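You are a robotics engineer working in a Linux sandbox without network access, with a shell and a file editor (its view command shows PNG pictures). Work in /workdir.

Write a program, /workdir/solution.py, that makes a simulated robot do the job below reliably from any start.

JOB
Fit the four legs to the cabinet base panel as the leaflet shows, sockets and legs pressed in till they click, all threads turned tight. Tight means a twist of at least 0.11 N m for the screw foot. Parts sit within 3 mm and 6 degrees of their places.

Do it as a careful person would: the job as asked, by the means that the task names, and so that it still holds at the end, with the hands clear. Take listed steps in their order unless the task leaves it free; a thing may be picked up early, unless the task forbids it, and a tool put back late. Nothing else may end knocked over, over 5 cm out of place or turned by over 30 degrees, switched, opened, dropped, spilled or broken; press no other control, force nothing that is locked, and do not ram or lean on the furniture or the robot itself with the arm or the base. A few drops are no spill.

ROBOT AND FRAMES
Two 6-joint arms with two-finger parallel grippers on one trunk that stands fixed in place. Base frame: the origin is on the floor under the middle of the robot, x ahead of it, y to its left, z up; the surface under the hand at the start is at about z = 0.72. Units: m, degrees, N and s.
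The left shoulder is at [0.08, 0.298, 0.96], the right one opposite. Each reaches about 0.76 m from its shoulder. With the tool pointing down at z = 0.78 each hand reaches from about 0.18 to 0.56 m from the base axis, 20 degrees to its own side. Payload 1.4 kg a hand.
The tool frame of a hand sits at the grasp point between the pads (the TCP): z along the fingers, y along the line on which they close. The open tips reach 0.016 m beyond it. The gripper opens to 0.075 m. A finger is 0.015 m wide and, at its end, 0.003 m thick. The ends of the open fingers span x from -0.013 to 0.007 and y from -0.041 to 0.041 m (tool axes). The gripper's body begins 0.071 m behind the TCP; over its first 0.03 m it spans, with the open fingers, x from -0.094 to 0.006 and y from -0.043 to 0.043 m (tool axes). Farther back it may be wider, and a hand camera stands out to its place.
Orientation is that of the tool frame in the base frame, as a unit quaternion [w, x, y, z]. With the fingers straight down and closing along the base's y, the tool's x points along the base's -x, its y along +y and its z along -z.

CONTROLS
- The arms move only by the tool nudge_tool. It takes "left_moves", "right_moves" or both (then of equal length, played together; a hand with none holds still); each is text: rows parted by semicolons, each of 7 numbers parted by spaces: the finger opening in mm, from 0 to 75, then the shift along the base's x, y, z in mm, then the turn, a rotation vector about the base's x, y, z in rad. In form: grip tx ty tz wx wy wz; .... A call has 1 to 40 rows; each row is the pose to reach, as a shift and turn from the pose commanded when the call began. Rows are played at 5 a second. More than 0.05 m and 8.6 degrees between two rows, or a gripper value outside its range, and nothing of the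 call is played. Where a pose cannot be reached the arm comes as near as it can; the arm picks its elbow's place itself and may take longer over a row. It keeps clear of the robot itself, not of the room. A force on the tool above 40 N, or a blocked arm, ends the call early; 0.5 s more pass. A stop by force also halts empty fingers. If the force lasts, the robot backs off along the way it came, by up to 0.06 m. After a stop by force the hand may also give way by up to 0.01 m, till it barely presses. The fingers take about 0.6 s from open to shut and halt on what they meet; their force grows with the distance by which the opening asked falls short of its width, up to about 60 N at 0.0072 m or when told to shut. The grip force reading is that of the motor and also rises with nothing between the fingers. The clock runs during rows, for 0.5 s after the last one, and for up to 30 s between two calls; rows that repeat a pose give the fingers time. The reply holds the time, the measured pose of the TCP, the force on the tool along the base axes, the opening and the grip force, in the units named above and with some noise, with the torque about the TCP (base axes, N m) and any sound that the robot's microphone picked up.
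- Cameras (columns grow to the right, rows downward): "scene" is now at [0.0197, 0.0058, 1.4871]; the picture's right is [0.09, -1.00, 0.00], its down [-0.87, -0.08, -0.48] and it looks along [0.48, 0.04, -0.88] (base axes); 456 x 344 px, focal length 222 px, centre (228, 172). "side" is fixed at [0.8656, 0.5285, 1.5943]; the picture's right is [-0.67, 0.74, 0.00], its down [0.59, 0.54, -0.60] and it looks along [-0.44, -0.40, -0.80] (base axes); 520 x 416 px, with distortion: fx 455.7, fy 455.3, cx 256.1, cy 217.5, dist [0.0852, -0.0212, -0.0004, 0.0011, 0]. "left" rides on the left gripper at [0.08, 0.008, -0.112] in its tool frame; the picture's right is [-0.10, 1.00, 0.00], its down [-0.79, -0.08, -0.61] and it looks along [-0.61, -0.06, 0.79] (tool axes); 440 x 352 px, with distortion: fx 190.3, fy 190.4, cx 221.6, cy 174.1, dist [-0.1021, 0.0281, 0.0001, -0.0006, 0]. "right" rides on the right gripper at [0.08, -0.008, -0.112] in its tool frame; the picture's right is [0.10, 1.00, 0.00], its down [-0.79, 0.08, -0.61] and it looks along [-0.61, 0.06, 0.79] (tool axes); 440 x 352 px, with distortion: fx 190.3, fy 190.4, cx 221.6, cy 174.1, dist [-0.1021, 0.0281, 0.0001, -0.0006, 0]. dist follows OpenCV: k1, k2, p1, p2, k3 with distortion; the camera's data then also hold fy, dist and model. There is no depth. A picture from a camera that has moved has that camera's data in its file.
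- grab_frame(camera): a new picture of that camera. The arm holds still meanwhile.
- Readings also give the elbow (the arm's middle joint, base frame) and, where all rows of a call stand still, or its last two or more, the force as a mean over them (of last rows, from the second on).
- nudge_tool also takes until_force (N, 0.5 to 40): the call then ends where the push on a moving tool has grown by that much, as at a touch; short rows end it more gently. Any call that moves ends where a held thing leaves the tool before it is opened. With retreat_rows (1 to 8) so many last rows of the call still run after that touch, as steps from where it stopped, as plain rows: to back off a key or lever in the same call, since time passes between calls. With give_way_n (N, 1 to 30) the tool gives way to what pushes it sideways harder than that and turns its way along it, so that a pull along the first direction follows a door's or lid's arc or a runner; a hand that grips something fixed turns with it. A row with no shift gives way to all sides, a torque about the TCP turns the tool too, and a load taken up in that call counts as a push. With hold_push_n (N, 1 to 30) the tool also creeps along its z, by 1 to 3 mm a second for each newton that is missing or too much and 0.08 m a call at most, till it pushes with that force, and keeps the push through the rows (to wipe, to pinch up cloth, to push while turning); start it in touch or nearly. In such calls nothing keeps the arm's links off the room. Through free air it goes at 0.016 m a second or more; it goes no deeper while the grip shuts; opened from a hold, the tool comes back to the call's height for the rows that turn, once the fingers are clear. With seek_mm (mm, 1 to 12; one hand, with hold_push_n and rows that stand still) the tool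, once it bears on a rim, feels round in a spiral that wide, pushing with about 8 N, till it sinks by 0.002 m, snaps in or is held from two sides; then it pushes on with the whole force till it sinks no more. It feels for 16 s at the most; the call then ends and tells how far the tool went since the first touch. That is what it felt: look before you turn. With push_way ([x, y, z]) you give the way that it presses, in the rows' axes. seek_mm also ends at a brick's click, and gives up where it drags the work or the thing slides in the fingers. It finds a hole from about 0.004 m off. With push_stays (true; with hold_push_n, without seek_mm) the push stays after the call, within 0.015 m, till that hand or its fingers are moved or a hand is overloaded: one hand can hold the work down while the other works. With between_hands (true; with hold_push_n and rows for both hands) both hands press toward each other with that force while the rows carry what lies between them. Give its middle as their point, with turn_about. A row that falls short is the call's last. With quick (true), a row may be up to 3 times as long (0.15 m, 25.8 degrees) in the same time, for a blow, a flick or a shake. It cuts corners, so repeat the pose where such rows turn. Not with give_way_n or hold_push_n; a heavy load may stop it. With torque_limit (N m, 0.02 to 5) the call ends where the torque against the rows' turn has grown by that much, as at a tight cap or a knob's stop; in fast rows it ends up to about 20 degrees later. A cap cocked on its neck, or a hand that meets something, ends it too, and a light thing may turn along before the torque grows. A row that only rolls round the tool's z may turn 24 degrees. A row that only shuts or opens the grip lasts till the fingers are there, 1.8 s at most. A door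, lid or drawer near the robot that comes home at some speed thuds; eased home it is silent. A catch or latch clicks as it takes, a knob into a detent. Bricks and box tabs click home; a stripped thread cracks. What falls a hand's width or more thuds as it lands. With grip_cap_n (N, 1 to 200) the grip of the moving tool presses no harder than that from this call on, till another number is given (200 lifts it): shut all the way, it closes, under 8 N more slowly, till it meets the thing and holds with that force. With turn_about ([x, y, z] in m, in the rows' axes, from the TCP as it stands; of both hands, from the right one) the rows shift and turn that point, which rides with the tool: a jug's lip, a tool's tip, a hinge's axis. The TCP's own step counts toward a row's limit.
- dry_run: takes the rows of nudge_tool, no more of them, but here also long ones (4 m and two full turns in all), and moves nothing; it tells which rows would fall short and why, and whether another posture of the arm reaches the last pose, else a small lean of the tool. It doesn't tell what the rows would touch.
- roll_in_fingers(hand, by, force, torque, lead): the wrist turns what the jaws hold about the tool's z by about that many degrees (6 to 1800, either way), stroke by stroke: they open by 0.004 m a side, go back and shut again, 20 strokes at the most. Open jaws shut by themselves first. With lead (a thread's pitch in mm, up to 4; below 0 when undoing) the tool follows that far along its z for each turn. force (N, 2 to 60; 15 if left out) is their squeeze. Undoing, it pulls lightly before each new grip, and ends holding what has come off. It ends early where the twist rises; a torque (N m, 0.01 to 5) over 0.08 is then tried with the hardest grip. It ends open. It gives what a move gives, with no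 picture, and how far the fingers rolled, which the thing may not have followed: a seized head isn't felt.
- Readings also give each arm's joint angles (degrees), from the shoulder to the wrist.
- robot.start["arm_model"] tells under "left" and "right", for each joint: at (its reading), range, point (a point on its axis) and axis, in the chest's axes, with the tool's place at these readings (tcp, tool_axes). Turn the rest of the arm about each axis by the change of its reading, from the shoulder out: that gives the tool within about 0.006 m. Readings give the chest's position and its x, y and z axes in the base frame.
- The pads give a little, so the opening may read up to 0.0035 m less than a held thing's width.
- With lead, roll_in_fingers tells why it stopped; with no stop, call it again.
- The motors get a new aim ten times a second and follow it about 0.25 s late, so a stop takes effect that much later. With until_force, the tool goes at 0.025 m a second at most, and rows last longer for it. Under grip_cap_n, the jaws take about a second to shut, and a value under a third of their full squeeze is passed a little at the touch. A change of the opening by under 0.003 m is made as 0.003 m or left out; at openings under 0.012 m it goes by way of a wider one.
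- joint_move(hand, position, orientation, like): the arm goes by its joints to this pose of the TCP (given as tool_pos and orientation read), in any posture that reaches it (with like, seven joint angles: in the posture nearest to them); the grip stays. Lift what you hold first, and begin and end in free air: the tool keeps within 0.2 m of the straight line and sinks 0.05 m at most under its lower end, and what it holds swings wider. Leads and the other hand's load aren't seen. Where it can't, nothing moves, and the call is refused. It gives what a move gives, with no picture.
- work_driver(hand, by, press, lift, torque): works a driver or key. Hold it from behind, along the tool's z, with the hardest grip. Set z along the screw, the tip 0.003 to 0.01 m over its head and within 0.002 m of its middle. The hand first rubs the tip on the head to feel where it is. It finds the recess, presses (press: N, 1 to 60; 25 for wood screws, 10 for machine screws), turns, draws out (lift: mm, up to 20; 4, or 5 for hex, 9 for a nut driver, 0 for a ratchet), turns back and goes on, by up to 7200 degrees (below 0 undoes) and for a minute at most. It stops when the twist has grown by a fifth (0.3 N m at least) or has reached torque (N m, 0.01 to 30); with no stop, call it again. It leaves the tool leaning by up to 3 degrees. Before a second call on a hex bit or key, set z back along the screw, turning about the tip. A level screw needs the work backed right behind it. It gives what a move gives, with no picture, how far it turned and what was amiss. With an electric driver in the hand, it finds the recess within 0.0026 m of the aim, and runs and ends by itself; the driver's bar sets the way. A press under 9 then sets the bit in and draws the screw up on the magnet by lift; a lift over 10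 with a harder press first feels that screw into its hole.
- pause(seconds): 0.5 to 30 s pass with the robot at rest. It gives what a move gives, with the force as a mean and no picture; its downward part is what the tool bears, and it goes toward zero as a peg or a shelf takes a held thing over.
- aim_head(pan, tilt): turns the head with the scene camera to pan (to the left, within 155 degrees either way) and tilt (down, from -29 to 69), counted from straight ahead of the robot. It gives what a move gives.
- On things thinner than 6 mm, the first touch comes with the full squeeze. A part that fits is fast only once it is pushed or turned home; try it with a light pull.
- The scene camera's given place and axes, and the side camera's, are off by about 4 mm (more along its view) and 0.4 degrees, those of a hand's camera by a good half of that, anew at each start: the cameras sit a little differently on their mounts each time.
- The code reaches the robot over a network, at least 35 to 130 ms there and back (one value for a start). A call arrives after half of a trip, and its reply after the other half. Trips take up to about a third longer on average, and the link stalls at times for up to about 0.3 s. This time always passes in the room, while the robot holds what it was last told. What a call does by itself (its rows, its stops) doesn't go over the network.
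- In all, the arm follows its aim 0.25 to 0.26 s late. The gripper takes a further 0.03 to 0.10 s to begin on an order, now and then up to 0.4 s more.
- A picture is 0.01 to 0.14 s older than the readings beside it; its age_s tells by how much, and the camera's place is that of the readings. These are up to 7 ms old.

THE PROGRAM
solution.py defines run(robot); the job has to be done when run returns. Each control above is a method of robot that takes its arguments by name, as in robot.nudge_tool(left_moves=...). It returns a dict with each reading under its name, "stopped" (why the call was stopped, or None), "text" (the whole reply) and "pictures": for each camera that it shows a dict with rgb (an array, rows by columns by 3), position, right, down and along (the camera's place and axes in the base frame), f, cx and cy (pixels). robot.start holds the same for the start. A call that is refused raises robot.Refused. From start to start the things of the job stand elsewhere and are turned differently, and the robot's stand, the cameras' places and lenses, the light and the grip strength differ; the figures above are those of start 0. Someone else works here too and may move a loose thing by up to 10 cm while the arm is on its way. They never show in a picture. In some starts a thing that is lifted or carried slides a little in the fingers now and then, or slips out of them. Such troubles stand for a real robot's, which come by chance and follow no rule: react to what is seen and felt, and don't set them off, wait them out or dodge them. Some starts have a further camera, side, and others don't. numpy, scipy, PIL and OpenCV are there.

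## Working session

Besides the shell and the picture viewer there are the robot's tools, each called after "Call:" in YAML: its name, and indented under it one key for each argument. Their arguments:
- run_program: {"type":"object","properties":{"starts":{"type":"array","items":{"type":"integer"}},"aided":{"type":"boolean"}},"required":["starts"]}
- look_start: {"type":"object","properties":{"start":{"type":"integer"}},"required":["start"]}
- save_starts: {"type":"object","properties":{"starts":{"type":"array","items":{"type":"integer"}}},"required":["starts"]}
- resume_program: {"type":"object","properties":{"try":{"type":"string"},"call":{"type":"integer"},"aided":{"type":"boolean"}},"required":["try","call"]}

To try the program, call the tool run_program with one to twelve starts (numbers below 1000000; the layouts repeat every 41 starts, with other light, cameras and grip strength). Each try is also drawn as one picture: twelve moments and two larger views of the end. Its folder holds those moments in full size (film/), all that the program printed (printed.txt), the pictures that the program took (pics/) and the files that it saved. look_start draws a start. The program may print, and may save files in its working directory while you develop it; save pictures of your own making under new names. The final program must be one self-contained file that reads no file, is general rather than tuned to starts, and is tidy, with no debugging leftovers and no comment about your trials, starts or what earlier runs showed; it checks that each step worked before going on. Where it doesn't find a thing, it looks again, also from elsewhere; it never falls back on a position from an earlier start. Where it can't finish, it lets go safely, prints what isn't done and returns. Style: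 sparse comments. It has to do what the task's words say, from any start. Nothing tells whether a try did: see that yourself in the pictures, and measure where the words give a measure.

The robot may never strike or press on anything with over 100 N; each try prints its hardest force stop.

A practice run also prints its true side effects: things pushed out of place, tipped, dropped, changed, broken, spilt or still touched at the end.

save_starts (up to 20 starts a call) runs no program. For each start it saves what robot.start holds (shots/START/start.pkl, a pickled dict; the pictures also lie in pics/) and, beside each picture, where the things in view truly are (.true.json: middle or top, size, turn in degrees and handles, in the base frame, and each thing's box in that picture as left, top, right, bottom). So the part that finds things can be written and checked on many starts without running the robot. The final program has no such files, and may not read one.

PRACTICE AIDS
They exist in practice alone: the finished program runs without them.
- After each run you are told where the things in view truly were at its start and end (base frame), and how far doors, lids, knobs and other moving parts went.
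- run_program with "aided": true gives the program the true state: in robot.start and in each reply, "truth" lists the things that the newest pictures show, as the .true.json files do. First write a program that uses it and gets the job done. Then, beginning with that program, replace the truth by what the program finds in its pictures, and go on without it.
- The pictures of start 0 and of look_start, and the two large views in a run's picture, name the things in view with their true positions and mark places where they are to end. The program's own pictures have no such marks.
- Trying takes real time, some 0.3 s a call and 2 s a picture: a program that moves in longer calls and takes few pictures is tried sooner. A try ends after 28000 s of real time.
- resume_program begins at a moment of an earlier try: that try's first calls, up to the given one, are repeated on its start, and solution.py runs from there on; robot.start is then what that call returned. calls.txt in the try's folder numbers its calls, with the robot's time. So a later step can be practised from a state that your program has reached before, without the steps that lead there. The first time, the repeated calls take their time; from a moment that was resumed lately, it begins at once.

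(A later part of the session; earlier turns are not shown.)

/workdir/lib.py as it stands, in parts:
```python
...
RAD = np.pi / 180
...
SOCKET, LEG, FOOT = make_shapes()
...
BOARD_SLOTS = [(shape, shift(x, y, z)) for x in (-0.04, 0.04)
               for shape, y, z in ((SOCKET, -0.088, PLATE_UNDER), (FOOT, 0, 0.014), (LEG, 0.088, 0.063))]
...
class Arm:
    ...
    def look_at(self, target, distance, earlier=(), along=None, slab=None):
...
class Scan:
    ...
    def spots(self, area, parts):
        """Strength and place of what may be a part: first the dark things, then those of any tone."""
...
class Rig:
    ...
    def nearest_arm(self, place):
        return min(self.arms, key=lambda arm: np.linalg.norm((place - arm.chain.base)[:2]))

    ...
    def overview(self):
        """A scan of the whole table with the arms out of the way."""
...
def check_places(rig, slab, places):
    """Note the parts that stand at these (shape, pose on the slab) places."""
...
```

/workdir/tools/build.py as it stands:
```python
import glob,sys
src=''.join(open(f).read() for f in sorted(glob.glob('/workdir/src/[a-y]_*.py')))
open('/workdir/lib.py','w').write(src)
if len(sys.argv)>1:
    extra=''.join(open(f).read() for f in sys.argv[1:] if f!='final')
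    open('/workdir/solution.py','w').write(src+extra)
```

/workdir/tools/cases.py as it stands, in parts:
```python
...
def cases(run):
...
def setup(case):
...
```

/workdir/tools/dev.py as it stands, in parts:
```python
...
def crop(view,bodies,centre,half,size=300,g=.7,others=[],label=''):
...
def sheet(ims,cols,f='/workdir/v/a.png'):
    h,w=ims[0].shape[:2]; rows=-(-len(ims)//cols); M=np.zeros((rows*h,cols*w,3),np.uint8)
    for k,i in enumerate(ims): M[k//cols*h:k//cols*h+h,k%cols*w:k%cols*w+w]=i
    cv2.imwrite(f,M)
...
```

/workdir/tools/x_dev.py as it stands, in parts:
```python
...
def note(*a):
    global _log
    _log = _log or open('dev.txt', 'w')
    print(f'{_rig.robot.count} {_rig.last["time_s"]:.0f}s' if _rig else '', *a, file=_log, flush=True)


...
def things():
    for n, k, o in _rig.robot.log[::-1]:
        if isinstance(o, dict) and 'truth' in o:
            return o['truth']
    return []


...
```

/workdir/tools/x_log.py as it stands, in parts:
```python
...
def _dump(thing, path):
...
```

```bash
cd /workdir; cat src/j_hands.py src/k_job.py
```

```text
# ---------------------------------------------------------------- handling

def confirm(arm, part):
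    """Look at the part once more and correct its pose."""
    view, others = arm.look(part.slab), arm.rig.bodies(part)
    held = fit_body(part, [view], others, close_to(part.pose, 0.001, 0.001, (0.1 if part.plumb else 1) * RAD), (6, 4, 3, 2, 2))
    if share(held) < 0.4:
        arm.rig.parts.remove(part)
        raise Setback(f'the {part.shape.name} is not where it was seen')
    return held


def after_contact(arm, slab):
    calibration = arm.rig.calibration
    calibration.jolt(arm.side)
    for i in range(3):
        if i == slab or calibration.slab(i).distance(arm.pose[:3, 3]) < 0.05:
            calibration.loosen(i, 0.0015, 0.7 * RAD)


def descend(arm, tool):
    """Go the last stretch slowly, and give up at a touch."""
    for force in (12, 18):
        reply = arm.line(tool, step=0.005, until_force=force)
        if not reply['stopped'] or np.linalg.norm(gap(arm.pose, tool)[:3]) < 0.002:
            return arm.settle(tool)
    raise Setback('the fingers met something on their way down')


def take(arm, part, hold):
    rig, shape = arm.rig, part.shape
    arm.travel(backed(part.pose @ hold, HOVER), WIDTH[shape] + SPARE)
    confirm(arm, part)
    arm.line(backed(part.pose @ hold, 0.025), step=0.012)
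    descend(arm, part.pose @ hold)
    confirm(arm, part)
    arm.settle(part.pose @ hold, 0.001)
    pose = inv(arm.pose) @ part.pose
    arm.set_grip(0, grip_cap_n=200)
    rig.parts.remove(part)
    if abs(arm.opening + 0.001 - WIDTH[shape]) > 0.004:
        raise Setback(f'the fingers did not close on the {shape.name} as they should')
    point = carry(pose, hold[:3, 3] * UP)
    centred = shift(y=-point[1]) @ swing(np.cross(pose[:3, 2], unit(pose[:3, 2] * [1, 0, 1])), point)
    arm.held = Body(shape, centred @ pose)
    after_contact(arm, part.slab)
    arm.line(shift(z=0.045) @ arm.pose, step=0.012)
    look_in_hand(arm)


def look_in_hand(arm, slab=None):
    """See how the held part sits. It may have slid or swung, but stays midway between the pads."""
    view, guess, others = arm.look(slab), arm.held.pose, arm.rig.bodies()
    point = carry(inv(guess), PAD) * UP
    view.held = []

    def fit(start, axes, spread, swung):
        def prior(pose):
            P = inv(view.tool) @ pose
            slide = rotate(view.tool, carry(P, point) - carry(guess, point)) @ axes / spread
            spun = dot(gap(guess, P)[3:], guess[:3, 2]) / RAD
            return np.r_[slide, (P - guess)[:3, 2] / swung, spun, carry(P, point)[1] / 0.0005, P[1, 2] / (0.7 * RAD)]

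        body = Body(arm.held.shape, start)
        return fit_body(body, [view], others, prior, (5, 3, 2, 2)), inv(view.tool) @ body.pose

    sight = leaning(unit(carry(view.tool, PAD) - view.eye))
    held, pose = fit(view.tool @ guess, sight, [0.001, 0.001, 0.0002], 0.2 * RAD)
    moved = np.linalg.norm(carry(pose, point) - carry(guess, point)) > 0.0015
    for sag, swung in [(0, 0)] + [(s, a) for s in (0, 0.006, 0.012) for a in (0, -12, 12) if s or a]:
        start = shift(z=-sag) @ view.tool @ swing([0, swung * RAD, 0], PAD) @ guess
        slid = fit(start, np.eye(3), [0.0007, 0.0007, 0.004], 4 * RAD)
        if share(slid[0]) > share(held) + (-0.03 if moved else 0.07):
            (held, pose), moved = slid, False
        if share(held) > 0.6:
            break
    if share(held) < 0.35:
        raise Setback(f'the {arm.held.shape.name} cannot be made out in the hand')
    arm.held = Body(arm.held.shape, pose)
    return held


def above(arm, goal, height):
    """The tool pose that holds the part so high over its goal."""
    return shift(z=height) @ goal.pose @ inv(arm.held.pose)


def height_over(arm, goal):
    return (arm.pose @ arm.held.pose - goal.pose)[2, 3]


def push_down(arm, force, rows, **options):
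    return arm.play([arm.read] * rows, hold_push_n=force, push_way=[0, 0, -1], **options)


def set_in(arm, goal):
    """Lower the held part into its seat; where it lands on the rim, try again a little to one side."""
    entry = ENTRY[goal.shape]
    arm.travel(above(arm, goal, entry + 0.025))
    look_in_hand(arm, 0)
    for ahead, aside in 0.0018 * np.array([(0, 0), (1, 0), (-1, 0), (0, 1), (0, -1), (2, 0), (-2, 0)]):
        arm.line(above(arm, goal, entry + 0.005), step=0.012)
        look_in_hand(arm, 0)
        sight = unit((goal.middle - carry(arm.pose, arm.mount[:3, 3])) * [1, 1, 0])
        arm.settle(shift(*ahead * sight + aside * np.cross(UP, sight)) @ above(arm, goal, entry + 0.003), 0.0005)
        for force, rows in ((4, 8 + round(entry / 0.003)), (9, 5)):
            push_down(arm, force, rows)
            if height_over(arm, goal) < 0.55 * entry:
                return
        arm.line(shift(z=0.02) @ arm.pose, step=0.008)
        after_contact(arm, 0)
    raise Setback(f'the {goal.shape.name} did not go in')


def lean(arm, posture, give, before, force):
    """Go from one downward force to another, each joint led by as much as it will give, so that the push stays plumb."""
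    aims = arm.chain.forward(posture + np.outer(np.linspace(before, force, abs(force - before) // 3 + 2), give))[0]
    return arm.play([*aims[1:], aims[-1]], start=aims[0])


def press_home(arm, clicks):
    posture, force = arm.chain.inverse(arm.read), 0
    give = arm.chain.give(posture, (arm.read @ arm.held.pose)[:3, 3])
    while arm.rig.clicks == clicks and force < 48:
        before, force = force, max(force + 6, 12)
        if lean(arm, posture, give, before, force)['stopped']:
            break
    else:
        lean(arm, posture, give, force, 0)
    push_down(arm, 1, 5)
    if arm.rig.clicks == clicks:
        arm.line(shift(z=0.05) @ arm.pose, step=0.008)
        after_contact(arm, 0)
        raise Setback(f'the {arm.held.shape.name} did not click')


def let_go(arm, goal):
    arm.held = None
    arm.rig.parts.append(goal)
    arm.set_grip(WIDTH[goal.shape] + SPARE)
    arm.line(backed(arm.pose, 0.045), step=0.015)
    after_contact(arm, goal.slab)


def set_down(arm, goal):
    """Stand or lay the held part on the table, then see how it has come to rest."""
    arm.travel(above(arm, goal, 0.03))
    look_in_hand(arm)
    arm.line(above(arm, goal, 0.005), step=0.01)
    arm.settle(above(arm, goal, 0.004), 0.001)
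    push_down(arm, 2, 8)
    let_go(arm, goal)
    arm.rig.parts.remove(goal)
    inspect(arm.rig, goal.middle * [1, 1, 0] + (arm.rig.calibration.table + 0.022) * UP)


def carry_out(move):
    arm, goal = move.arm, move.goal
    take(arm, move.part, move.hold)
    if goal.seat is None:
        return set_down(arm, goal)
    clicks = arm.rig.clicks
    set_in(arm, goal)
    if goal.shape is not FOOT:
        press_home(arm, clicks)
        goal.fast = True
    let_go(arm, goal)


# ---------------------------------------------------------------- screwing

THREAD = THREAD_TURNS * 2 * np.pi


def sunk(angle):
    return shift(z=-LEAD * np.asarray(angle) / (2 * np.pi))


def best_stroke(rig, foot):
    """Arm, pitch, first azimuth and length of the best clockwise stroke at a foot."""
    step, best = 5 * RAD, (0, None)
    azimuths, pitches = np.arange(72) * step, np.arange(0, 56, 5) * RAD
    lowest = Body(FOOT, sunk(THREAD - min(foot.turned, THREAD)) @ foot.pose)
    for arm in rig.arms:
        tools = lowest.pose @ shift(z=-0.002) @ grasp(FOOT, azimuths[None], pitches[:, None])
        for pitch, costs in zip(pitches, hand_cost(arm, lowest, tools, foot, (0, 0.012))):
            run = 0
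            for k in range(2 * len(azimuths)):
                run = run + 1 if costs[k % len(azimuths)] < 3.2 else 0
                length = min(run - 1, 32) * step
                worth = length - 0.5 * pitch - 3 * max(pitch - 42 * RAD, 0) * length / np.pi
                best = max(best, (worth, (arm, pitch, k * step - (run - 1) * step / 2 + length / 2, length)),
                           key=lambda option: option[0])
    if best[1] is None:
        raise Setback('no room to turn the foot')
    return best[1]


def twist(arm, foot, angle, step, torque):
    """Turn the gripped foot clockwise, following its thread. Gives the angle made and whether the twist rose."""
    start, steps = arm.pose, np.linspace(0, angle, 40)[1:]
    poses = sunk(steps) @ swing(np.outer(-steps, UP), foot.pose[:3, 3]) @ start
    reply = arm.line(*poses, angle=step, torque_limit=torque)
    turned = -gap(start, arm.pose)[5]
    foot.pose = sunk(min(foot.turned + turned, THREAD) - min(foot.turned, THREAD)) @ foot.pose
    foot.turned += turned
    return turned, 'torque' in str(reply['stopped'])


def thread_left(arm, foot):
    """The angle by which a foot is still to be turned, judged by its height in a picture."""
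    view, body = arm.look(0), Body(FOOT, foot.pose)
    home = sunk(THREAD - min(foot.turned, THREAD)) @ foot.pose
    fits = []
    for height in (0, 0.004, 0.008):
        body.pose = shift(z=height) @ home
        held = fit_body(body, [view], arm.rig.bodies(foot), close_to(body.pose, 0.0005, 0.003, 0.2 * RAD), (3, 2, 2))
        fits.append((held[0], (body.pose - home)[2, 3] / LEAD * 2 * np.pi))
    return max(fits)[1]


def screw_tight(rig, foot):
    """Turn the foot stroke by stroke till it is down and withstands a second, slow twist."""
    arm, pitch, first, length = best_stroke(rig, foot)
    opening, jams = WIDTH[FOOT] + SPARE, 0

    def tool(azimuth):
        return foot.pose @ shift(z=-0.002) @ grasp(FOOT, azimuth, pitch)

    arm.travel(backed(tool(first), 0.025), opening)
    arm.look(0)
    descend(arm, tool(first))
    while foot.turned < 1.7 * THREAD and jams < 4:
        arm.look(0)
        arm.settle(tool(first))
        arm.set_grip(0, grip_cap_n=12)
        if abs(arm.opening - WIDTH[FOOT]) > 0.005:
            break
        slow = foot.turned + length > THREAD - 30 * RAD
        turned, rose = twist(arm, foot, length, (4 if slow else 8) * RAD, 0.2)
        stuck = False
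        if rose and length - turned > 6 * RAD:
            more, rose = twist(arm, foot, 8 * RAD, 1 * RAD, 0.1)
            turned, stuck = turned + more, rose and more < 3 * RAD
        arm.set_grip(opening)
        after_contact(arm, 0)
        if stuck and foot.turned > THREAD - 90 * RAD and thread_left(arm, foot) < 360 * RAD:
            foot.fast = True
            arm.line(backed(arm.pose, 0.04), step=0.015)
            return
        jams += stuck
        arm.line(*tool(np.linspace(first - turned, first, 30)), tool(first))
    rig.parts.remove(foot)
    raise Setback('the foot does not get tight')


# ---------------------------------------------------------------- the job

PATIENCE = 14


def put_aside(arm):
    """Free the hand of its part on the nearest spot where it can be set down."""
    rig, shape, options = arm.rig, arm.held.shape, []
    for spot in free_spots(rig, None):
        for tilt in REST_TILTS[shape]:
            for heading in AZIMUTHS[::4] if tilt else [0]:
                rest = resting(rig, shape, spot, tilt * RAD, heading)
                costs = hand_cost(arm, rest, rest.pose @ spin(AZIMUTHS) @ inv(arm.held.pose), None) + tilt
                options.append((costs.min(), rest.pose @ spin(AZIMUTHS[costs.argmin()])))
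    set_down(arm, Part(shape, min(options, key=lambda option: option[0])[1], rig.calibration))


def withdraw(arm):
    """Open an empty hand and bring it up out of whatever it is near."""
    if not arm.held and arm.grip == 0:
        arm.set_grip(min(max(arm.opening + SPARE, 0.05), OPEN), grip_cap_n=200)
    if not arm.parked and arm.rig.clearance(carry(arm.pose, arm.outline())).min() < 0.02:
        arm.line(backed(arm.pose, HOVER), step=0.01, until_force=20)


def undone(rig):
    fitted = [part.shape for part in rig.parts if part.fast]
    return {shape: 4 - fitted.count(shape) for shape in SET_HEIGHT if fitted.count(shape) < 4}


def advance(rig):
    """Do the next thing that is due."""
    for arm in rig.arms:
        if arm.held:
            return put_aside(arm)
    if rig.unsure:
        return survey(rig)
    for part in rig.parts:
        if part.seat is not None and not part.fast:
            return screw_tight(rig, part)
    shape = next(iter(undone(rig)))
    if not any(part.shape is shape and part.seat is None for part in rig.parts):
        raise Setback(f'no {shape.name} is to be seen')
    carry_out(plan(rig, shape))
    rig.unsure = bool(rig.missing())


def work(rig):
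    setbacks, troubled = 0, False
    for _ in range(90):
        try:
            if troubled:
                troubled = False
                for arm in rig.arms:
                    withdraw(arm)
            if setbacks > PATIENCE or not undone(rig):
                break
            advance(rig)
        except (Setback, rig.robot.Refused) as trouble:
            print('Setback:', trouble)
            setbacks, troubled, rig.unsure = setbacks + 1, True, True
    for arm in rig.arms:
        arm.park()
    left = ', '.join(f'{count} {shape.name}(s)' for shape, count in undone(rig).items())
    print(f'Not fitted: {left}.' if left else 'All sockets and legs have clicked and all feet are tight.')


def run(robot):
    work(Rig(robot))
```

```bash
cd /workdir; cat tools/cases.py tools/x_dev.py tools/x_log.py tools/dev.py tools/dev_build.sh tools/brief.sh tools/show.py; nproc; free -g
```

```text
from replay import *
import re,copy
def cases(run):
    log=Fake(run).log; rig0=state(run,0); out=[]
    lines=open(f'/workdir/runs/{run}/dev.txt').read().split('\n'); prev=0; area=None
    states=sorted(int(re.findall(r'state_(\d+)',f)[0]) for f in glob.glob(f'/workdir/runs/{run}/state_*.pkl'))
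    area=state(run,states[1]).area if len(states)>1 else None
    for l in lines:
        w=l.split()
        if len(w)<3 or w[2] in('look','!'): continue
        n=int(w[0])
        if w[2]=='inspect':
            calls=[i for i in range(prev+1,n+1) if log[i][0]=='grab_frame' and log[i][1]['camera']!='scene'][-3:]
            place=np.array(eval(re.findall(r'\[.*?\]',l)[0]))
            out.append((run,calls,place,area))
        prev=n
    return out
_r={}
def setup(case):
    run,calls,place,area=case
    if run not in _r: _r[run]=(state(run,0),Fake(run).log)
    rig,log=_r[run]; V=[view(run,n) for n in calls]; bodies=V[0][2]; cal=rig.calibration=Calibration(.72); rig.area=area
    cal.x[0]=bodies[0].pose[2,3]-PANEL.length
    for i in range(3): T=bodies[i].pose; cal.x[1+3*i:4+3*i]=[T[0,3],T[1,3],np.arctan2(T[1,0],T[0,0])]; cal.known[i]=True
    rig.parts=[Part(b.shape,b.pose,cal) for b in bodies[3:]]
    for p in rig.parts:
        L=carry(inv(cal.slab(0).pose),p.pose[:3,3]); d=np.linalg.norm((PANEL.seats-L)[:,:2],axis=1)
        if d.min()<.003 and abs(L[2]-SET_HEIGHT[p.shape])<.012: p.seat=int(d.argmin())
    T={}
    for i in calls:
        for t in log[i][2].get('truth',[]): T[t['name'],tuple(t['centre'])]=t
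    panel=[t for o in log[calls[-1]::-1] if isinstance(o[2],dict) for t in o[2].get('truth',[]) if 'panel' in t['name']][0]
    off=cal.slab(0).middle-panel['centre']
    true=[(KIND[t['name']],np.array(t['centre'])+off,t) for t in T.values() if t['name'] in KIND]
    true=[x for x in true if np.linalg.norm(x[1]-place)<.075 and all(np.linalg.norm(p.middle-x[1])>.012 for p in rig.parts)]
    return rig,[v[1] for v in V],place,true
def evaluate(case):
    rig,views,place,true=setup(case); others=rig.bodies()
    dark,odd=Scan(views[0],rig.calibration).spots(rig.area,rig.parts)
    place=next((spot for _,spot in dark+odd if np.linalg.norm(spot-place)<0.04),place)
    t0=time.process_time(); body=recognise(rig,views[:2],place); first=body
    if body and len(views)>2: body=likeliest(rig,tell_ends(body,views,others) if body.shape is LEG else [body],views)[1]
    txt=f"{case[0][-7:]} {case[1]} true {[x[0].name for x in true]} "
    if body:
        d=[(body.middle-x[1])*1000 for x in true if x[0] is body.shape]; d=min(d,key=np.linalg.norm) if d else None
        ok=d is not None and np.linalg.norm(d)<8
        txt+=f"{'ok' if ok else 'WRONG'} {body.shape.name} {d.round(1) if d is not None else body.middle} ax {body.axis} sh {[round(share(support(body,[v],others)),2) .item() for v in views]}"+(f" bead {[round(float(bead_marks(body,v)),1) for v in views]}" if body.shape is LEG else '')
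    else: txt+=('MISSED' if true else 'none')+(' (first only)' if first else '')
    return txt+f' {time.process_time()-t0:.0f}s'
if __name__=='__main__':
    from multiprocessing import Pool
    C=[c for run in sys.argv[1].split(',') for c in cases(run)]
    keep=[]; seen={}
    for c in C:
        k=(c[0],*np.round(c[2][:2]/.03)); seen[k]=seen.get(k,0)+1
        if seen[k]<=int(sys.argv[2]) and len(c[1])>1: keep.append(c)
    R=Pool(2).map(evaluate,keep)
    print(len(R),'cases;',sum(' none' in r for r in R),'none;',sum(' ok ' in r for r in R),'ok')
    for r in R:
        if ' none' not in r and (len(sys.argv)<4 or ' ok socket' not in r and ' ok foot' not in r): print(r)


import functools, os, time
_log, _rig, _last_view = None, None, [None]


def note(*a):
    global _log
    _log = _log or open('dev.txt', 'w')
    print(f'{_rig.robot.count} {_rig.last["time_s"]:.0f}s' if _rig else '', *a, file=_log, flush=True)


def mg(A, B):
    return (gap(A, B) * np.repeat([1000, 1 / RAD], 3)).round(1)


def desc(b):
    return f'{b.shape.name}{b.middle.round(3).tolist()}/{angle_between(b.axis, UP) / RAD:.0f}' if b else None


def keep(label, view, bodies):
    _dump((label, view, [Body(b.shape, b.pose) for b in bodies]), f'view_{view.call:03d}.pkl')


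def things():
    for n, k, o in _rig.robot.log[::-1]:
        if isinstance(o, dict) and 'truth' in o:
            return o['truth']
    return []


def true_rel(body):
    """truth minus estimate of the middle, both relative to the panel"""
    T = things()
    p = [t for t in T if 'panel' in t['name']]
    c = [t for t in T if body.shape.name in t['name'].split()[-1]]
    if not p or not c:
        return ''
    P = shift(*p[0]['centre']) @ shift(z=0.009) @ spin(p[0]['yaw'] * RAD)
    E = _rig.calibration.slab(0).pose
    if dot(P[:3, 0], E[:3, 0]) < 0:
        P = P @ spin(np.pi)
    d = [(carry(E @ inv(P), t['centre']) - body.middle, t) for t in c]
    d, t = min(d, key=lambda x: np.linalg.norm(x[0]))
    return f"TRUE{(d * 1000).round(1)} tilt {t['tilt']} est {angle_between(body.axis, UP) / RAD:.1f}"


def wrap(owner, name):
    def deco(f):
        old = getattr(owner, name) if owner else globals()[name]
        new = functools.wraps(old)(lambda *a, **k: f(old, *a, **k))
        setattr(owner, name, new) if owner else globals().__setitem__(name, new)
    return deco


def shares(view):
    return ' '.join(f'{i}:{share(h):.2f}/{h[1]:.0f}' for i, h in view.support.items())


@wrap(Rig, 'call')
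def _(old, rig, name, **k):
    global _rig
    _rig = rig
    r = old(rig, name, **k)
    if r.get('stopped') or r.get('heard'):
        side = 'left' if 'left_moves' in k else 'right'
        note('  !', {a: b for a, b in k.items() if 'moves' not in a}, str(r.get('stopped'))[:110], r.get('heard'), r.get(side + '_contact_force'))
    return r


@wrap(Arm, 'snap')
def _(old, arm, *a, **k):
    v = old(arm, *a, **k)
    v.call = arm.rig.robot.count
    _last_view[0] = v
    keep('look', v, arm.rig.bodies() + v.held)
    low = [i for i, h in v.support.items() if share(h) < 0.6]
    if low:
        note('  look', shares(v))
    return v


@wrap(Rig, 'overview')
def _(old, rig):
    s = old(rig)
    s.view.call = rig.robot.count
    keep('overview', s.view, rig.bodies())
    note('overview', shares(s.view), 'missing', [x.name for x in rig.missing()])
    return s


@wrap(None, 'check_places')
def _(old, rig, slab, places):
    n = len(rig.parts)
    old(rig, slab, places)
    note('places', slab, ''.join(p.shape.name[0] for p in rig.parts[n:]), shares(_last_view[0]))


@wrap(None, 'inspect')
def _(old, rig, place):
    n, t0 = len(rig.parts), time.time()
    old(rig, place)
    b = rig.parts[-1] if len(rig.parts) > n else None
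    note('inspect', place.round(3).tolist(), desc(b), b and f'{share(support(b, _last_view, rig.bodies(b))):.2f} {true_rel(b)}')
    keep('inspect', _last_view[0], [b] if b else [Body(FOOT, shift(*place))])


@wrap(None, 'plan')
def _(old, rig, shape):
    t0 = time.process_time()
    m = old(rig, shape)
    tilt = [round(angle_between((b.pose @ m.hold)[:3, 2], -UP) / RAD) for b in (m.part, m.goal)]
    pitch = np.arctan2(-m.hold[2, 0], -m.hold[2, 2]) / RAD
    note('PLAN', m.arm.side, desc(m.part), '->', m.goal.seat, desc(m.goal), f'cost {m.cost:.2f} pitch {pitch:.0f} tool tilts {tilt} cpu {time.process_time() - t0:.1f}')
    return m


@wrap(None, 'confirm')
def _(old, arm, part):
    p0 = part.pose
    try:
        h = old(arm, part)
        note('  confirm', f'{share(h):.2f}/{h[1]:.0f}', mg(p0, part.pose), true_rel(part))
    finally:
        keep('confirm', _last_view[0], [part])


@wrap(None, 'look_in_hand')
def _(old, arm, *a):
    p0 = arm.held.pose
    try:
        h = old(arm, *a)
        note('  in hand', f'{share(h):.2f}/{h[1]:.0f}', mg(p0, arm.held.pose), f'w {arm.opening * 1000:.1f}', shares(_last_view[0]), true_rel(Body(arm.held.shape, arm.pose @ arm.held.pose)))
    finally:
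        if arm.held:
            keep('in hand', _last_view[0], [Body(arm.held.shape, _last_view[0].tool @ arm.held.pose)])


_goal = [None]


@wrap(None, 'set_in')
def _(old, arm, goal):
    _goal[0] = goal
    old(arm, goal)


@wrap(None, 'set_down')
def _(old, arm, goal):
    _goal[0] = goal
    old(arm, goal)


@wrap(None, 'push_down')
def _(old, arm, force, rows, **k):
    before = mg(_goal[0].pose, arm.pose @ arm.held.pose)
    r = old(arm, force, rows, **k)
    note('  push', force, k or '', before[:3], '->', mg(_goal[0].pose, arm.pose @ arm.held.pose), 'F', arm.reading('contact_force'))
    return r


@wrap(None, 'lean')
def _(old, arm, posture, give, before, force):
    r = old(arm, posture, give, before, force)
    note('  lean', force, mg(_goal[0].pose, arm.pose @ arm.held.pose), 'F', arm.reading('contact_force'), 'M', arm.reading('moment'))
    return r


@wrap(None, 'best_stroke')
def _(old, rig, foot):
    r = old(rig, foot)
    note('STROKE', r[0].side, np.round(np.array(r[1:]) / RAD))
    return r


@wrap(None, 'twist')
def _(old, arm, foot, angle, step, torque):
    r = old(arm, foot, angle, step, torque)
    T = things()
    t = [t for t in T if 'foot' in t['name'] and np.linalg.norm(np.array(t['centre']) - foot.middle) < 0.03]
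    note('  twist', round(foot.turned / RAD), 'by', round(r[0] / RAD, 1), r[1], 'M', arm.reading('moment'), 'F', arm.reading('contact_force'), f'w {arm.opening * 1000:.1f}',
         'panel', (arm.rig.calibration.x[1:4] * [1000, 1000, 1 / RAD]).round(1), [(x['centre'][2], x['yaw'], x['tilt']) for x in t])
    return r


@wrap(None, 'thread_left')
def _(old, arm, foot):
    r = old(arm, foot)
    note('  thread left', round(r / RAD))
    return r


@wrap(None, 'advance')
def _(old, rig):
    _dump((rig, {}), f'state_{rig.robot.count}.pkl')
    note('-- state', rig.robot.count, f'real {time.time() - _t0:.0f}')
    try:
        return old(rig)
    except Exception as e:
        note('SETBACK', repr(e))
        raise


_t0 = time.time()
PATIENCE = 6


def run(robot):
    global _rig
    import pickle
    np.set_printoptions(suppress=True, precision=2, linewidth=200)
    r = Logged(robot)
    try:
        if RESUME:
            _rig = restore(r, *RESUME)[0]
            _rig.last = robot.start
        else:
            _rig = Rig(r)
        work(_rig)
    finally:
        note('END', f'real {time.time() - _t0:.0f}')
        pickle.dump([(n, k, {a: b for a, b in o.items() if a != 'pictures'} if isinstance(o, dict) else o) for n, k, o in r.log], open('log.pkl', 'wb'))


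class Logged:
    def __init__(self, robot):
        self.robot, self.start, self.Refused, self.log, self.offset = robot, robot.start, robot.Refused, [('start', {}, robot.start)], 0

    @property
    def count(self):
        return self.offset + len(self.log) - 1

    def __getattr__(self, name):
        def call(**k):
            try:
                o = getattr(self.robot, name)(**k)
            except self.Refused as e:
                self.log.append((name, k, str(e)))
                raise
            self.log.append((name, k, o))
            return o
        return call


def _named():
    return {k: v for k, v in globals().items() if isinstance(v, (Shape, type)) and getattr(v, '__module__', None) == __name__}


def _dump(thing, path):
    import pickle
    names = {id(v): k for k, v in _named().items()}

    class P(pickle.Pickler):
        def persistent_id(self, o):
            return 'robot' if isinstance(o, Logged) else names.get(id(o))

        def reducer_override(self, o):
            if isinstance(o, View):
                d = {k: v for k, v in vars(o).items() if k not in ('grey', 'tones', 'maps', 'rgb')}
                return (View, (dict(rgb=o.rgb.astype(np.uint8), f=1, cx=0, cy=0, right=[1, 0, 0], down=[0, 1, 0], along=[0, 0, 1], position=[0, 0, 0]),), d)
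            if id(type(o)) in names:
                return (object.__new__, (type(o),), vars(o)) if not isinstance(o, Exception) else NotImplemented
            return NotImplemented
    with open(path, 'wb') as f:
        P(f).dump(thing)


def _load(path, robot=None):
    import pickle

    class U(pickle.Unpickler):
        def persistent_load(self, k):
            return robot if k == 'robot' else globals()[k]
    return U(open(path, 'rb')).load()


def checkpoint(rig, name='', **more):
    _dump((rig, more), f'state_{rig.robot.count}.pkl')
    print(f'[checkpoint {name}: call {rig.robot.count}, t={rig.last["time_s"]:.0f}]')


def restore(robot, folder, call):
    robot.offset = call
    return _load(f'/workdir/runs/{folder}/state_{call}.pkl', robot)


def logged(job):
    def run(robot):
        import pickle
        np.set_printoptions(suppress=True, precision=2, linewidth=200)
        r = Logged(robot)
        try:
            job(r)
        finally:
            pickle.dump(r.log, open('log.pkl', 'wb'))
    return run
import sys,pickle,json,glob,time
sys.path.insert(0,'/workdir'); sys.path.insert(0,'/workdir/tools')
from lib import *
from grid import grid
np.set_printoptions(suppress=True,precision=2,linewidth=200)
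def truth(s):
    things={}
    for f in glob.glob(f'/workdir/shots/{s%41}/pics/*.true.json'):
        for t in json.load(open(f))['things']: things[(t['name'],tuple(t['centre']))]=t
    return list(things.values())
def start(s): return pickle.load(open(f'/workdir/shots/{s}/start.pkl','rb'))
def crop(view,bodies,centre,half,size=300,g=.7,others=[],label=''):
    u,v=view.pixels(centre); half=half*view.focal[0]/np.linalg.norm(centre-view.eye); s=size/(2*half)
    im=cv2.warpAffine(view.rgb[...,::-1]*(0.6+0.4*view.free[...,None]),np.array([[s,0,-(u-half)*s],[0,s,-(v-half)*s]]),(size,size),flags=cv2.INTER_CUBIC)
    im=(255*(np.clip(im,0,255)/255)**g).astype(np.uint8)
    for b in bodies:
        e=view.visible(b.edges(view.eye),others)
        for q,st in zip(view.pixels(e[0]),e[3]):
            cv2.circle(im,tuple(np.round((q-[u-half,v-half])*s*4).astype(int).tolist()),4,(0,255,0) if st[0]>0 else (0,0,255) if st[0]<0 else (255,255,0),-1,shift=2)
    cv2.putText(im,label,(2,12),0,.42,(0,255,255))
    return im
def sheet(ims,cols,f='/workdir/v/a.png'):
    h,w=ims[0].shape[:2]; rows=-(-len(ims)//cols); M=np.zeros((rows*h,cols*w,3),np.uint8)
    for k,i in enumerate(ims): M[k//cols*h:k//cols*h+h,k%cols*w:k%cols*w+w]=i
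    cv2.imwrite(f,M)
def unpack(d):
    v=View.__new__(View); v.__dict__.update(d); v.rgb=v.rgb.astype(np.float32); v.grey=v.rgb.mean(2); v.tones=np.dstack([v.grey,v.rgb[...,0]-v.rgb[...,2]]); return v
def load(f):
    D=pickle.load(open(f,'rb')); cal=Calibration(.72); cal.__dict__.update(D['cal']); D['cal']=cal
    D['scene']=unpack(D['scene']); D['boards']=[unpack(v) for v in D['boards']]; D['looks']=[(t,unpack(a),unpack(b)) for t,a,b in D['looks']]; return D
KIND={'leg socket':SOCKET,'cabinet leg':LEG,'screw foot':FOOT}
def rots(shape):
    R=leaning(ball_of_axes(12*RAD,(60 if shape is SOCKET else 180)*RAD))
    return (R[:,None]@turn(np.outer(np.arange(0,180,15)*RAD,UP))).reshape(-1,3,3) if shape is SOCKET else R
#!/bin/bash
# usage: dev_build.sh [folder call]
cd /workdir
if [ -n "$1" ]; then echo "RESUME = ('$1', $2)" > /tmp/resume.py; else echo "RESUME = None" > /tmp/resume.py; fi
python3 tools/build.py tools/x_log.py /tmp/resume.py tools/x_dev.py $EXTRA
#!/bin/bash
# brief.sh run [max lines]
grep -E "inspect|PLAN|SETBACK|places|END|passed its limit|thud" /workdir/runs/$1/dev.txt | sed -E 's/ cpu [0-9.]+//; s/None None/-/; s/Setback//' | cut -c1-150 | head -${2:-70}
import sys
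sys.path.insert(0,'/workdir/tools')
import dev, lib
from dev import *
exec(open('/workdir/tools/x_log.py').read(), vars(lib))
def view(run,n): return lib._load(glob.glob(f'/workdir/runs/{run}*/view_{int(n):03d}.pkl')[0])
def state(run,n): return lib._load(glob.glob(f'/workdir/runs/{run}*/state_{n}.pkl')[0])[0]
if __name__=='__main__':
    half=float(sys.argv[3]) if len(sys.argv)>3 else .06
    size=int(sys.argv[4]) if len(sys.argv)>4 else 300
    ims=[]
    for n in sys.argv[2].split(','):
        label,v,bodies=view(sys.argv[1],n)
        if half==0 or label in('look','overview'):
            c=carry(v.pose,[0,0,1]); ims.append(crop(v,bodies,c,220/v.focal[0],size,label=f'{n} {label}'))
        else: ims.append(crop(v,bodies,bodies[0].middle,half,size,label=f'{n} {label}'))
    sheet(ims,min(len(ims),1560//size))
2
               total        used        free      shared  buff/cache   available
Mem:               3           0           3           0           0           3
Swap:              0           0           0
```

```bash
cd /workdir; ls runs; cat tools/x_data.py; cat tools/replay.py | head -40; grep -n "inspect" runs/018_start55/dev.txt | head -40
```

```text
002_start1
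004_start0
005_start13
006_start16
006_start2
007_start0
008_start0
009_start0
010_start0
011_start0
012_start0
013_start0
014_start0
015_start0
016_start23
016_start33
017_start33
018_start55
018_start65
018_start70
018_start75
018_start76
018_start77


def job(robot):
    import pickle
    rig = Rig(robot)
    v = rig.overview()
    print(v.support)
    things = robot.log[-1][2]['truth']
    things = things['things'] if isinstance(things, dict) else things
    out = dict(scene=v, looks=[], boards=[], things=things)
    kinds = {'leg socket': SOCKET, 'cabinet leg': LEG, 'screw foot': FOOT}
    for arm, i in zip(rig.arms, (1, 2)):
        cal = rig.calibration
        t = carry(cal.slab(i).pose, [0, -0.08, 0])
        a = arm.look_at(t, 0.3); print(arm.side, {k: np.round(s) for k, s in a.support.items()})
        b = arm.look_at(cal.slab(i).pose[:3, 3], 0.25, [a]); print(arm.side, {k: np.round(s) for k, s in b.support.items()})
        out['boards'] += [a, b]
        for t in things:
            c = np.array(t['centre'])
            if t['name'] in kinds and (c[1] > cal.slab(0).middle[1]) == (i == 1):
                if min(np.linalg.norm(carry(cal.slab(i).pose @ T, s.middle) - c) for s, T in BOARD_SLOTS) > 0.018:
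                    a = arm.look_at(c, 0.2)
                    b = arm.look_at(c, 0.2, [a])
                    out['looks'].append((t, a, b))
    out['cal'] = rig.calibration
    for v in [out['scene']] + out['boards'] + [v for l in out['looks'] for v in l[1:]]:
        v.rgb = v.rgb.astype(np.uint8); v.grey = v.tones = None
    pack = lambda v: vars(v)
    pickle.dump(dict(scene=pack(out['scene']), boards=[pack(v) for v in out['boards']], looks=[(t, pack(a), pack(b)) for t, a, b in out['looks']],
                     things=things, cal=vars(rig.calibration)), open('data.pkl', 'wb'))


run = logged(job)
import sys; sys.path.insert(0,'/workdir/tools')
from show import *
import os
class Fake:
    def __init__(self, run):
        self.run=run; self.log=pickle.load(open(glob.glob(f'/workdir/runs/{run}*/log.pkl')[0],'rb')); self.i=0
    def grab_frame(self,camera):
        _,v,_=view(self.run,self.i)
        pose=self.pose
        return {'pictures':{camera:dict(rgb=v.rgb,f=v.focal[0],fy=v.focal[1],cx=v.centre[0],cy=v.centre[1],dist=v.dist,position=pose[:3,3],right=pose[:3,0],down=pose[:3,1],along=pose[:3,2])}}
def given_pose(run,i,cam):
    f=sorted(glob.glob(f'/workdir/runs/{run}*/pics/*_{cam}.json'))
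    return camera_pose(json.load(open(f[1])))
def slab_error(rig,o):
    T=o.get('truth',[]); out=[]
    p=[t for t in T if 'panel' in t['name']]
    if not p: return ''
    for i in (1,2):
        b=rig.calibration.slab(i).middle-rig.calibration.slab(0).middle
        c=[np.array(t['centre'])-p[0]['centre'] for t in T if 'parts board' in t['name']]
        if c:
            d=min(np.linalg.norm((x-b)[:2]) for x in c)
            if d<.1: out.append(round(float(d)*1000,1))
    return out
def replay(run,upto,first=0,verbose=True,hook=None):
    rig=state(run,first); fake=rig.robot=Fake(run); res=[]
    if first==0: rig.calibration=Calibration(.72)
    for i in range(first+1,min(upto+1,len(fake.log))):
        n,k,o=fake.log[i]; fake.i=i
        if not isinstance(o,dict): continue
        if n=='grab_frame':
            if not glob.glob(f'/workdir/runs/{run}*/view_{i:03d}.pkl'): continue
            cam=k['camera']; t0=time.time()
            if cam=='scene':
                fake.pose=given_pose(run,i,cam)
                for a in rig.arms: a.parked=True
                v=rig.overview().view
            else:
                arm=rig.arms[cam=='right']; fake.pose=arm.read@arm.given_mount
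                if hook: hook(rig,arm,i)
5:17 36s inspect [0.407, -0.205, 0.743] socket[0.414, -0.205, 0.74]/25 0.79 TRUE[ 0.3 -1.1 -0.9] tilt 26 est 25.3
6:22 56s inspect [0.386, 0.145, 0.743] socket[0.395, 0.142, 0.74]/0 0.77 TRUE[-1.8 -0.1 -0.2] tilt 0 est 0.0
7:27 75s inspect [0.324, -0.56, 0.743] None None
8:32 90s inspect [0.671, 0.154, 0.743] None None
10:38 105s inspect [0.319, -0.562, 0.743] None None
11:43 121s inspect [0.676, 0.148, 0.743] None None
12:47 133s inspect [0.28, 0.53, 0.743] None None
13:51 142s inspect [0.236, 0.359, 0.743] None None
14:57 158s inspect [0.342, 0.128, 0.743] None None
15:63 172s inspect [0.674, -0.195, 0.743] None None
23:100 255s inspect [0.41, -0.21, 0.742] socket[0.415, -0.208, 0.739]/25 0.83 TRUE[ 0.  -1.  -0.3] tilt 26 est 25.1
24:105 274s inspect [0.396, 0.141, 0.742] socket[0.396, 0.14, 0.739]/0 0.88 TRUE[-1.9 -0.2 -0. ] tilt 0 est 0.0
25:110 292s inspect [0.319, -0.563, 0.742] None None
26:117 315s inspect [0.676, 0.147, 0.742] leg[0.713, 0.13, 0.739]/90 0.53 TRUE[-146.8  205.1   28.6] tilt 0 est 90.0
129:315 621s inspect [0.324, -0.565, 0.743] None None
130:322 646s inspect [0.676, 0.146, 0.743] None None
131:326 655s inspect [0.281, 0.534, 0.743] None None
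133:332 669s inspect [0.324, -0.565, 0.743] None None
135:339 690s inspect [0.676, 0.141, 0.743] None None
136:345 705s inspect [0.281, 0.535, 0.743] None None
137:350 719s inspect [0.674, -0.201, 0.743] None None
138:355 735s inspect [0.241, 0.356, 0.743] None None
139:361 753s inspect [0.415, 0.529, 0.743] None None
140:365 760s inspect [0.35, 0.531, 0.743] None None
141:369 772s inspect [0.507, 0.529, 0.743] None None
146:390 820s inspect [0.324, -0.565, 0.743] None None
147:395 834s inspect [0.676, 0.147, 0.743] None None
148:399 845s inspect [0.281, 0.535, 0.743] None None
149:404 861s inspect [0.674, -0.201, 0.743] None None
150:409 877s inspect [0.409, 0.533, 0.743] None None
151:413 888s inspect [0.35, 0.532, 0.743] None None
152:417 898s inspect [0.241, 0.356, 0.743] None None
153:421 910s inspect [0.507, 0.529, 0.743] None None
155:427 924s inspect [0.314, -0.561, 0.743] None None
156:432 939s inspect [0.676, 0.147, 0.743] None None
157:438 957s inspect [0.281, 0.535, 0.743] None None
158:443 968s inspect [0.674, -0.195, 0.743] None None
159:448 982s inspect [0.237, 0.355, 0.743] None None
160:452 994s inspect [0.415, 0.53, 0.743] None None
161:456 1006s inspect [0.345, 0.535, 0.743] None None
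```

```bash
cd /workdir; cat > tools/t28.py <<'E'
from cases import *
ims=[]
for run,ns in (('018_start55',[25,27,108,110]),('018_start76',None),('016_start23',None)):
    C=cases(run); k=0
    for c in C:
        rig,views,place,true=setup(c)
        if any(x[0] is LEG for x in true):
            print(run,c[1],true[0][1],true[0][2])
            for v in views[:2]: ims.append(crop(v,[],true[0][1],.075,260,g=.8,label=f'{run[-7:]} {c[1]}'))
            k+=1
            if k==3: break
sheet(ims,6)
E
cd tools; python3 t28.py
```

```text
018_start55 [25, 27] [ 0.34 -0.59  0.74] {'name': 'cabinet leg', 'centre': [0.338, -0.59, 0.736], 'size': [0.032, 0.032, 0.085], 'yaw': -31.0, 'tilt': 90, 'foot_top_z': [0.72, 0.752]}
018_start55 [36, 38] [ 0.34 -0.59  0.74] {'name': 'cabinet leg', 'centre': [0.338, -0.59, 0.736], 'size': [0.032, 0.032, 0.085], 'yaw': -31.0, 'tilt': 90, 'foot_top_z': [0.72, 0.752]}
018_start55 [108, 110] [ 0.34 -0.59  0.74] {'name': 'cabinet leg', 'centre': [0.338, -0.59, 0.736], 'size': [0.032, 0.032, 0.085], 'yaw': -31.0, 'tilt': 90, 'foot_top_z': [0.72, 0.752]}
018_start76 [24, 26, 28] [0.66 0.4  0.74] {'name': 'cabinet leg', 'centre': [0.655, 0.402, 0.736], 'size': [0.032, 0.032, 0.085], 'yaw': -9.0, 'tilt': 90, 'foot_top_z': [0.72, 0.752]}
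018_start76 [166, 168] [ 0.28 -0.05  0.74] {'name': 'cabinet leg', 'centre': [0.274, -0.054, 0.736], 'size': [0.032, 0.032, 0.085], 'yaw': -171.0, 'tilt': 90, 'foot_top_z': [0.719, 0.754]}
018_start76 [172, 174] [ 0.28 -0.05  0.74] {'name': 'cabinet leg', 'centre': [0.274, -0.054, 0.736], 'size': [0.032, 0.032, 0.085], 'yaw': -171.0, 'tilt': 90, 'foot_top_z': [0.719, 0.754]}
016_start23 [35, 37] [ 0.45 -0.63  0.74] {'name': 'cabinet leg', 'centre': [0.451, -0.636, 0.736], 'size': [0.032, 0.032, 0.085], 'yaw': 6.0, 'tilt': 90, 'foot_top_z': [0.72, 0.752]}
016_start23 [71, 73, 76] [ 0.45 -0.63  0.74] {'name': 'cabinet leg', 'centre': [0.451, -0.636, 0.736], 'size': [0.032, 0.032, 0.085], 'yaw': 6.0, 'tilt': 90, 'foot_top_z': [0.72, 0.752]}
016_start23 [296, 298, 300] [ 0.45 -0.63  0.74] {'name': 'cabinet leg', 'centre': [0.451, -0.636, 0.736], 'size': [0.032, 0.032, 0.085], 'yaw': 6.0, 'tilt': 90, 'foot_top_z': [0.72, 0.752]}
```

View /workdir/v/a.png

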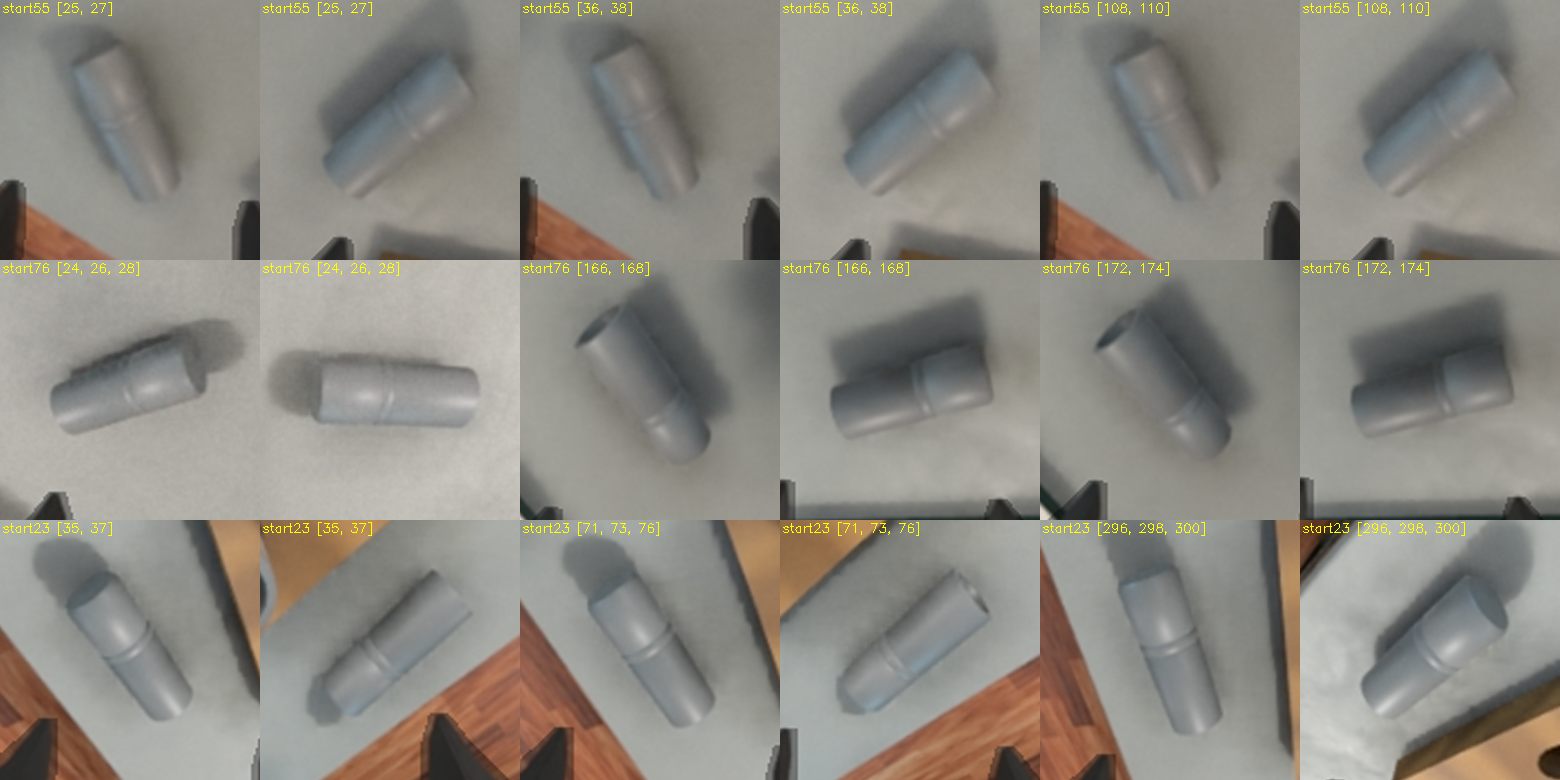

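```bash
cd /workdir; cp -r src bak/src_0440; cat > tools/x_legs.py <<'E'


def work(rig):
    _dump((rig, {}), f'state_0.pkl')
    scan = rig.overview()
    T = things()
    for slab in (1, 2):
        check_places(rig, slab, BOARD_SLOTS)
    _dump((rig, {}), f'state_{rig.robot.count}.pkl')
    panel = [t for t in T if 'panel' in t['name']][0]
    off = rig.calibration.slab(0).middle - panel['centre']
    dark, odd = scan.spots(rig.area, rig.parts)
    note('spots', [(round(float(s), 1), p.round(3).tolist()[:2]) for s, p in odd[:8]])
    legs = [t for t in T if t['name'] == 'cabinet leg' and all(np.linalg.norm(p.middle - off - t['centre']) > 0.015 for p in rig.parts)]
    for t in legs:
        c = np.array(t['centre']) + off
        place = next((p for _, p in odd if np.linalg.norm(p - c) < 0.06), c)
        note('LEG', t, 'rank', [k for k, (_, p) in enumerate(odd) if np.linalg.norm(p - c) < 0.06])
        arm = rig.nearest_arm(c)
        axis = np.array([np.cos(t['yaw'] * RAD), np.sin(t['yaw'] * RAD), 0])
        views = [arm.look_at(place, 0.2)]
        views.append(arm.look_at(place, 0.2, views))
        views.append(arm.look_at(c, 0.18, views, axis))
        note('inspect', place.round(3).tolist(), None, None)
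        note('-- more')
        views.append(arm.look_at(c, 0.14, views))
        note('-- close', views[-1].call)
    rest = [p for _, p in odd if all(np.linalg.norm(p - t['centre']) > 0.07 for t in T if t['name'] in ('cabinet leg', 'leg socket', 'screw foot'))]
    for place in rest[:2]:
        arm = rig.nearest_arm(place)
        note('-- false')
        views = [arm.look_at(place, 0.2)]
        views.append(arm.look_at(place, 0.2, views))
        views.append(arm.look_at(place, 0.18, views))
        note('inspect', place.round(3).tolist(), None, None)
E
EXTRA=tools/x_legs.py tools/dev_build.sh; python3 -c "
L=[2,3,5,7,8,10,12,14,17,20,22,23,26,27,29,30,33,34,35,36,38,39,15,16]
print([l+82 for l in L])"
```

```text
[84, 85, 87, 89, 90, 92, 94, 96, 99, 102, 104, 105, 108, 109, 111, 112, 115, 116, 117, 118, 120, 121, 97, 98]
```

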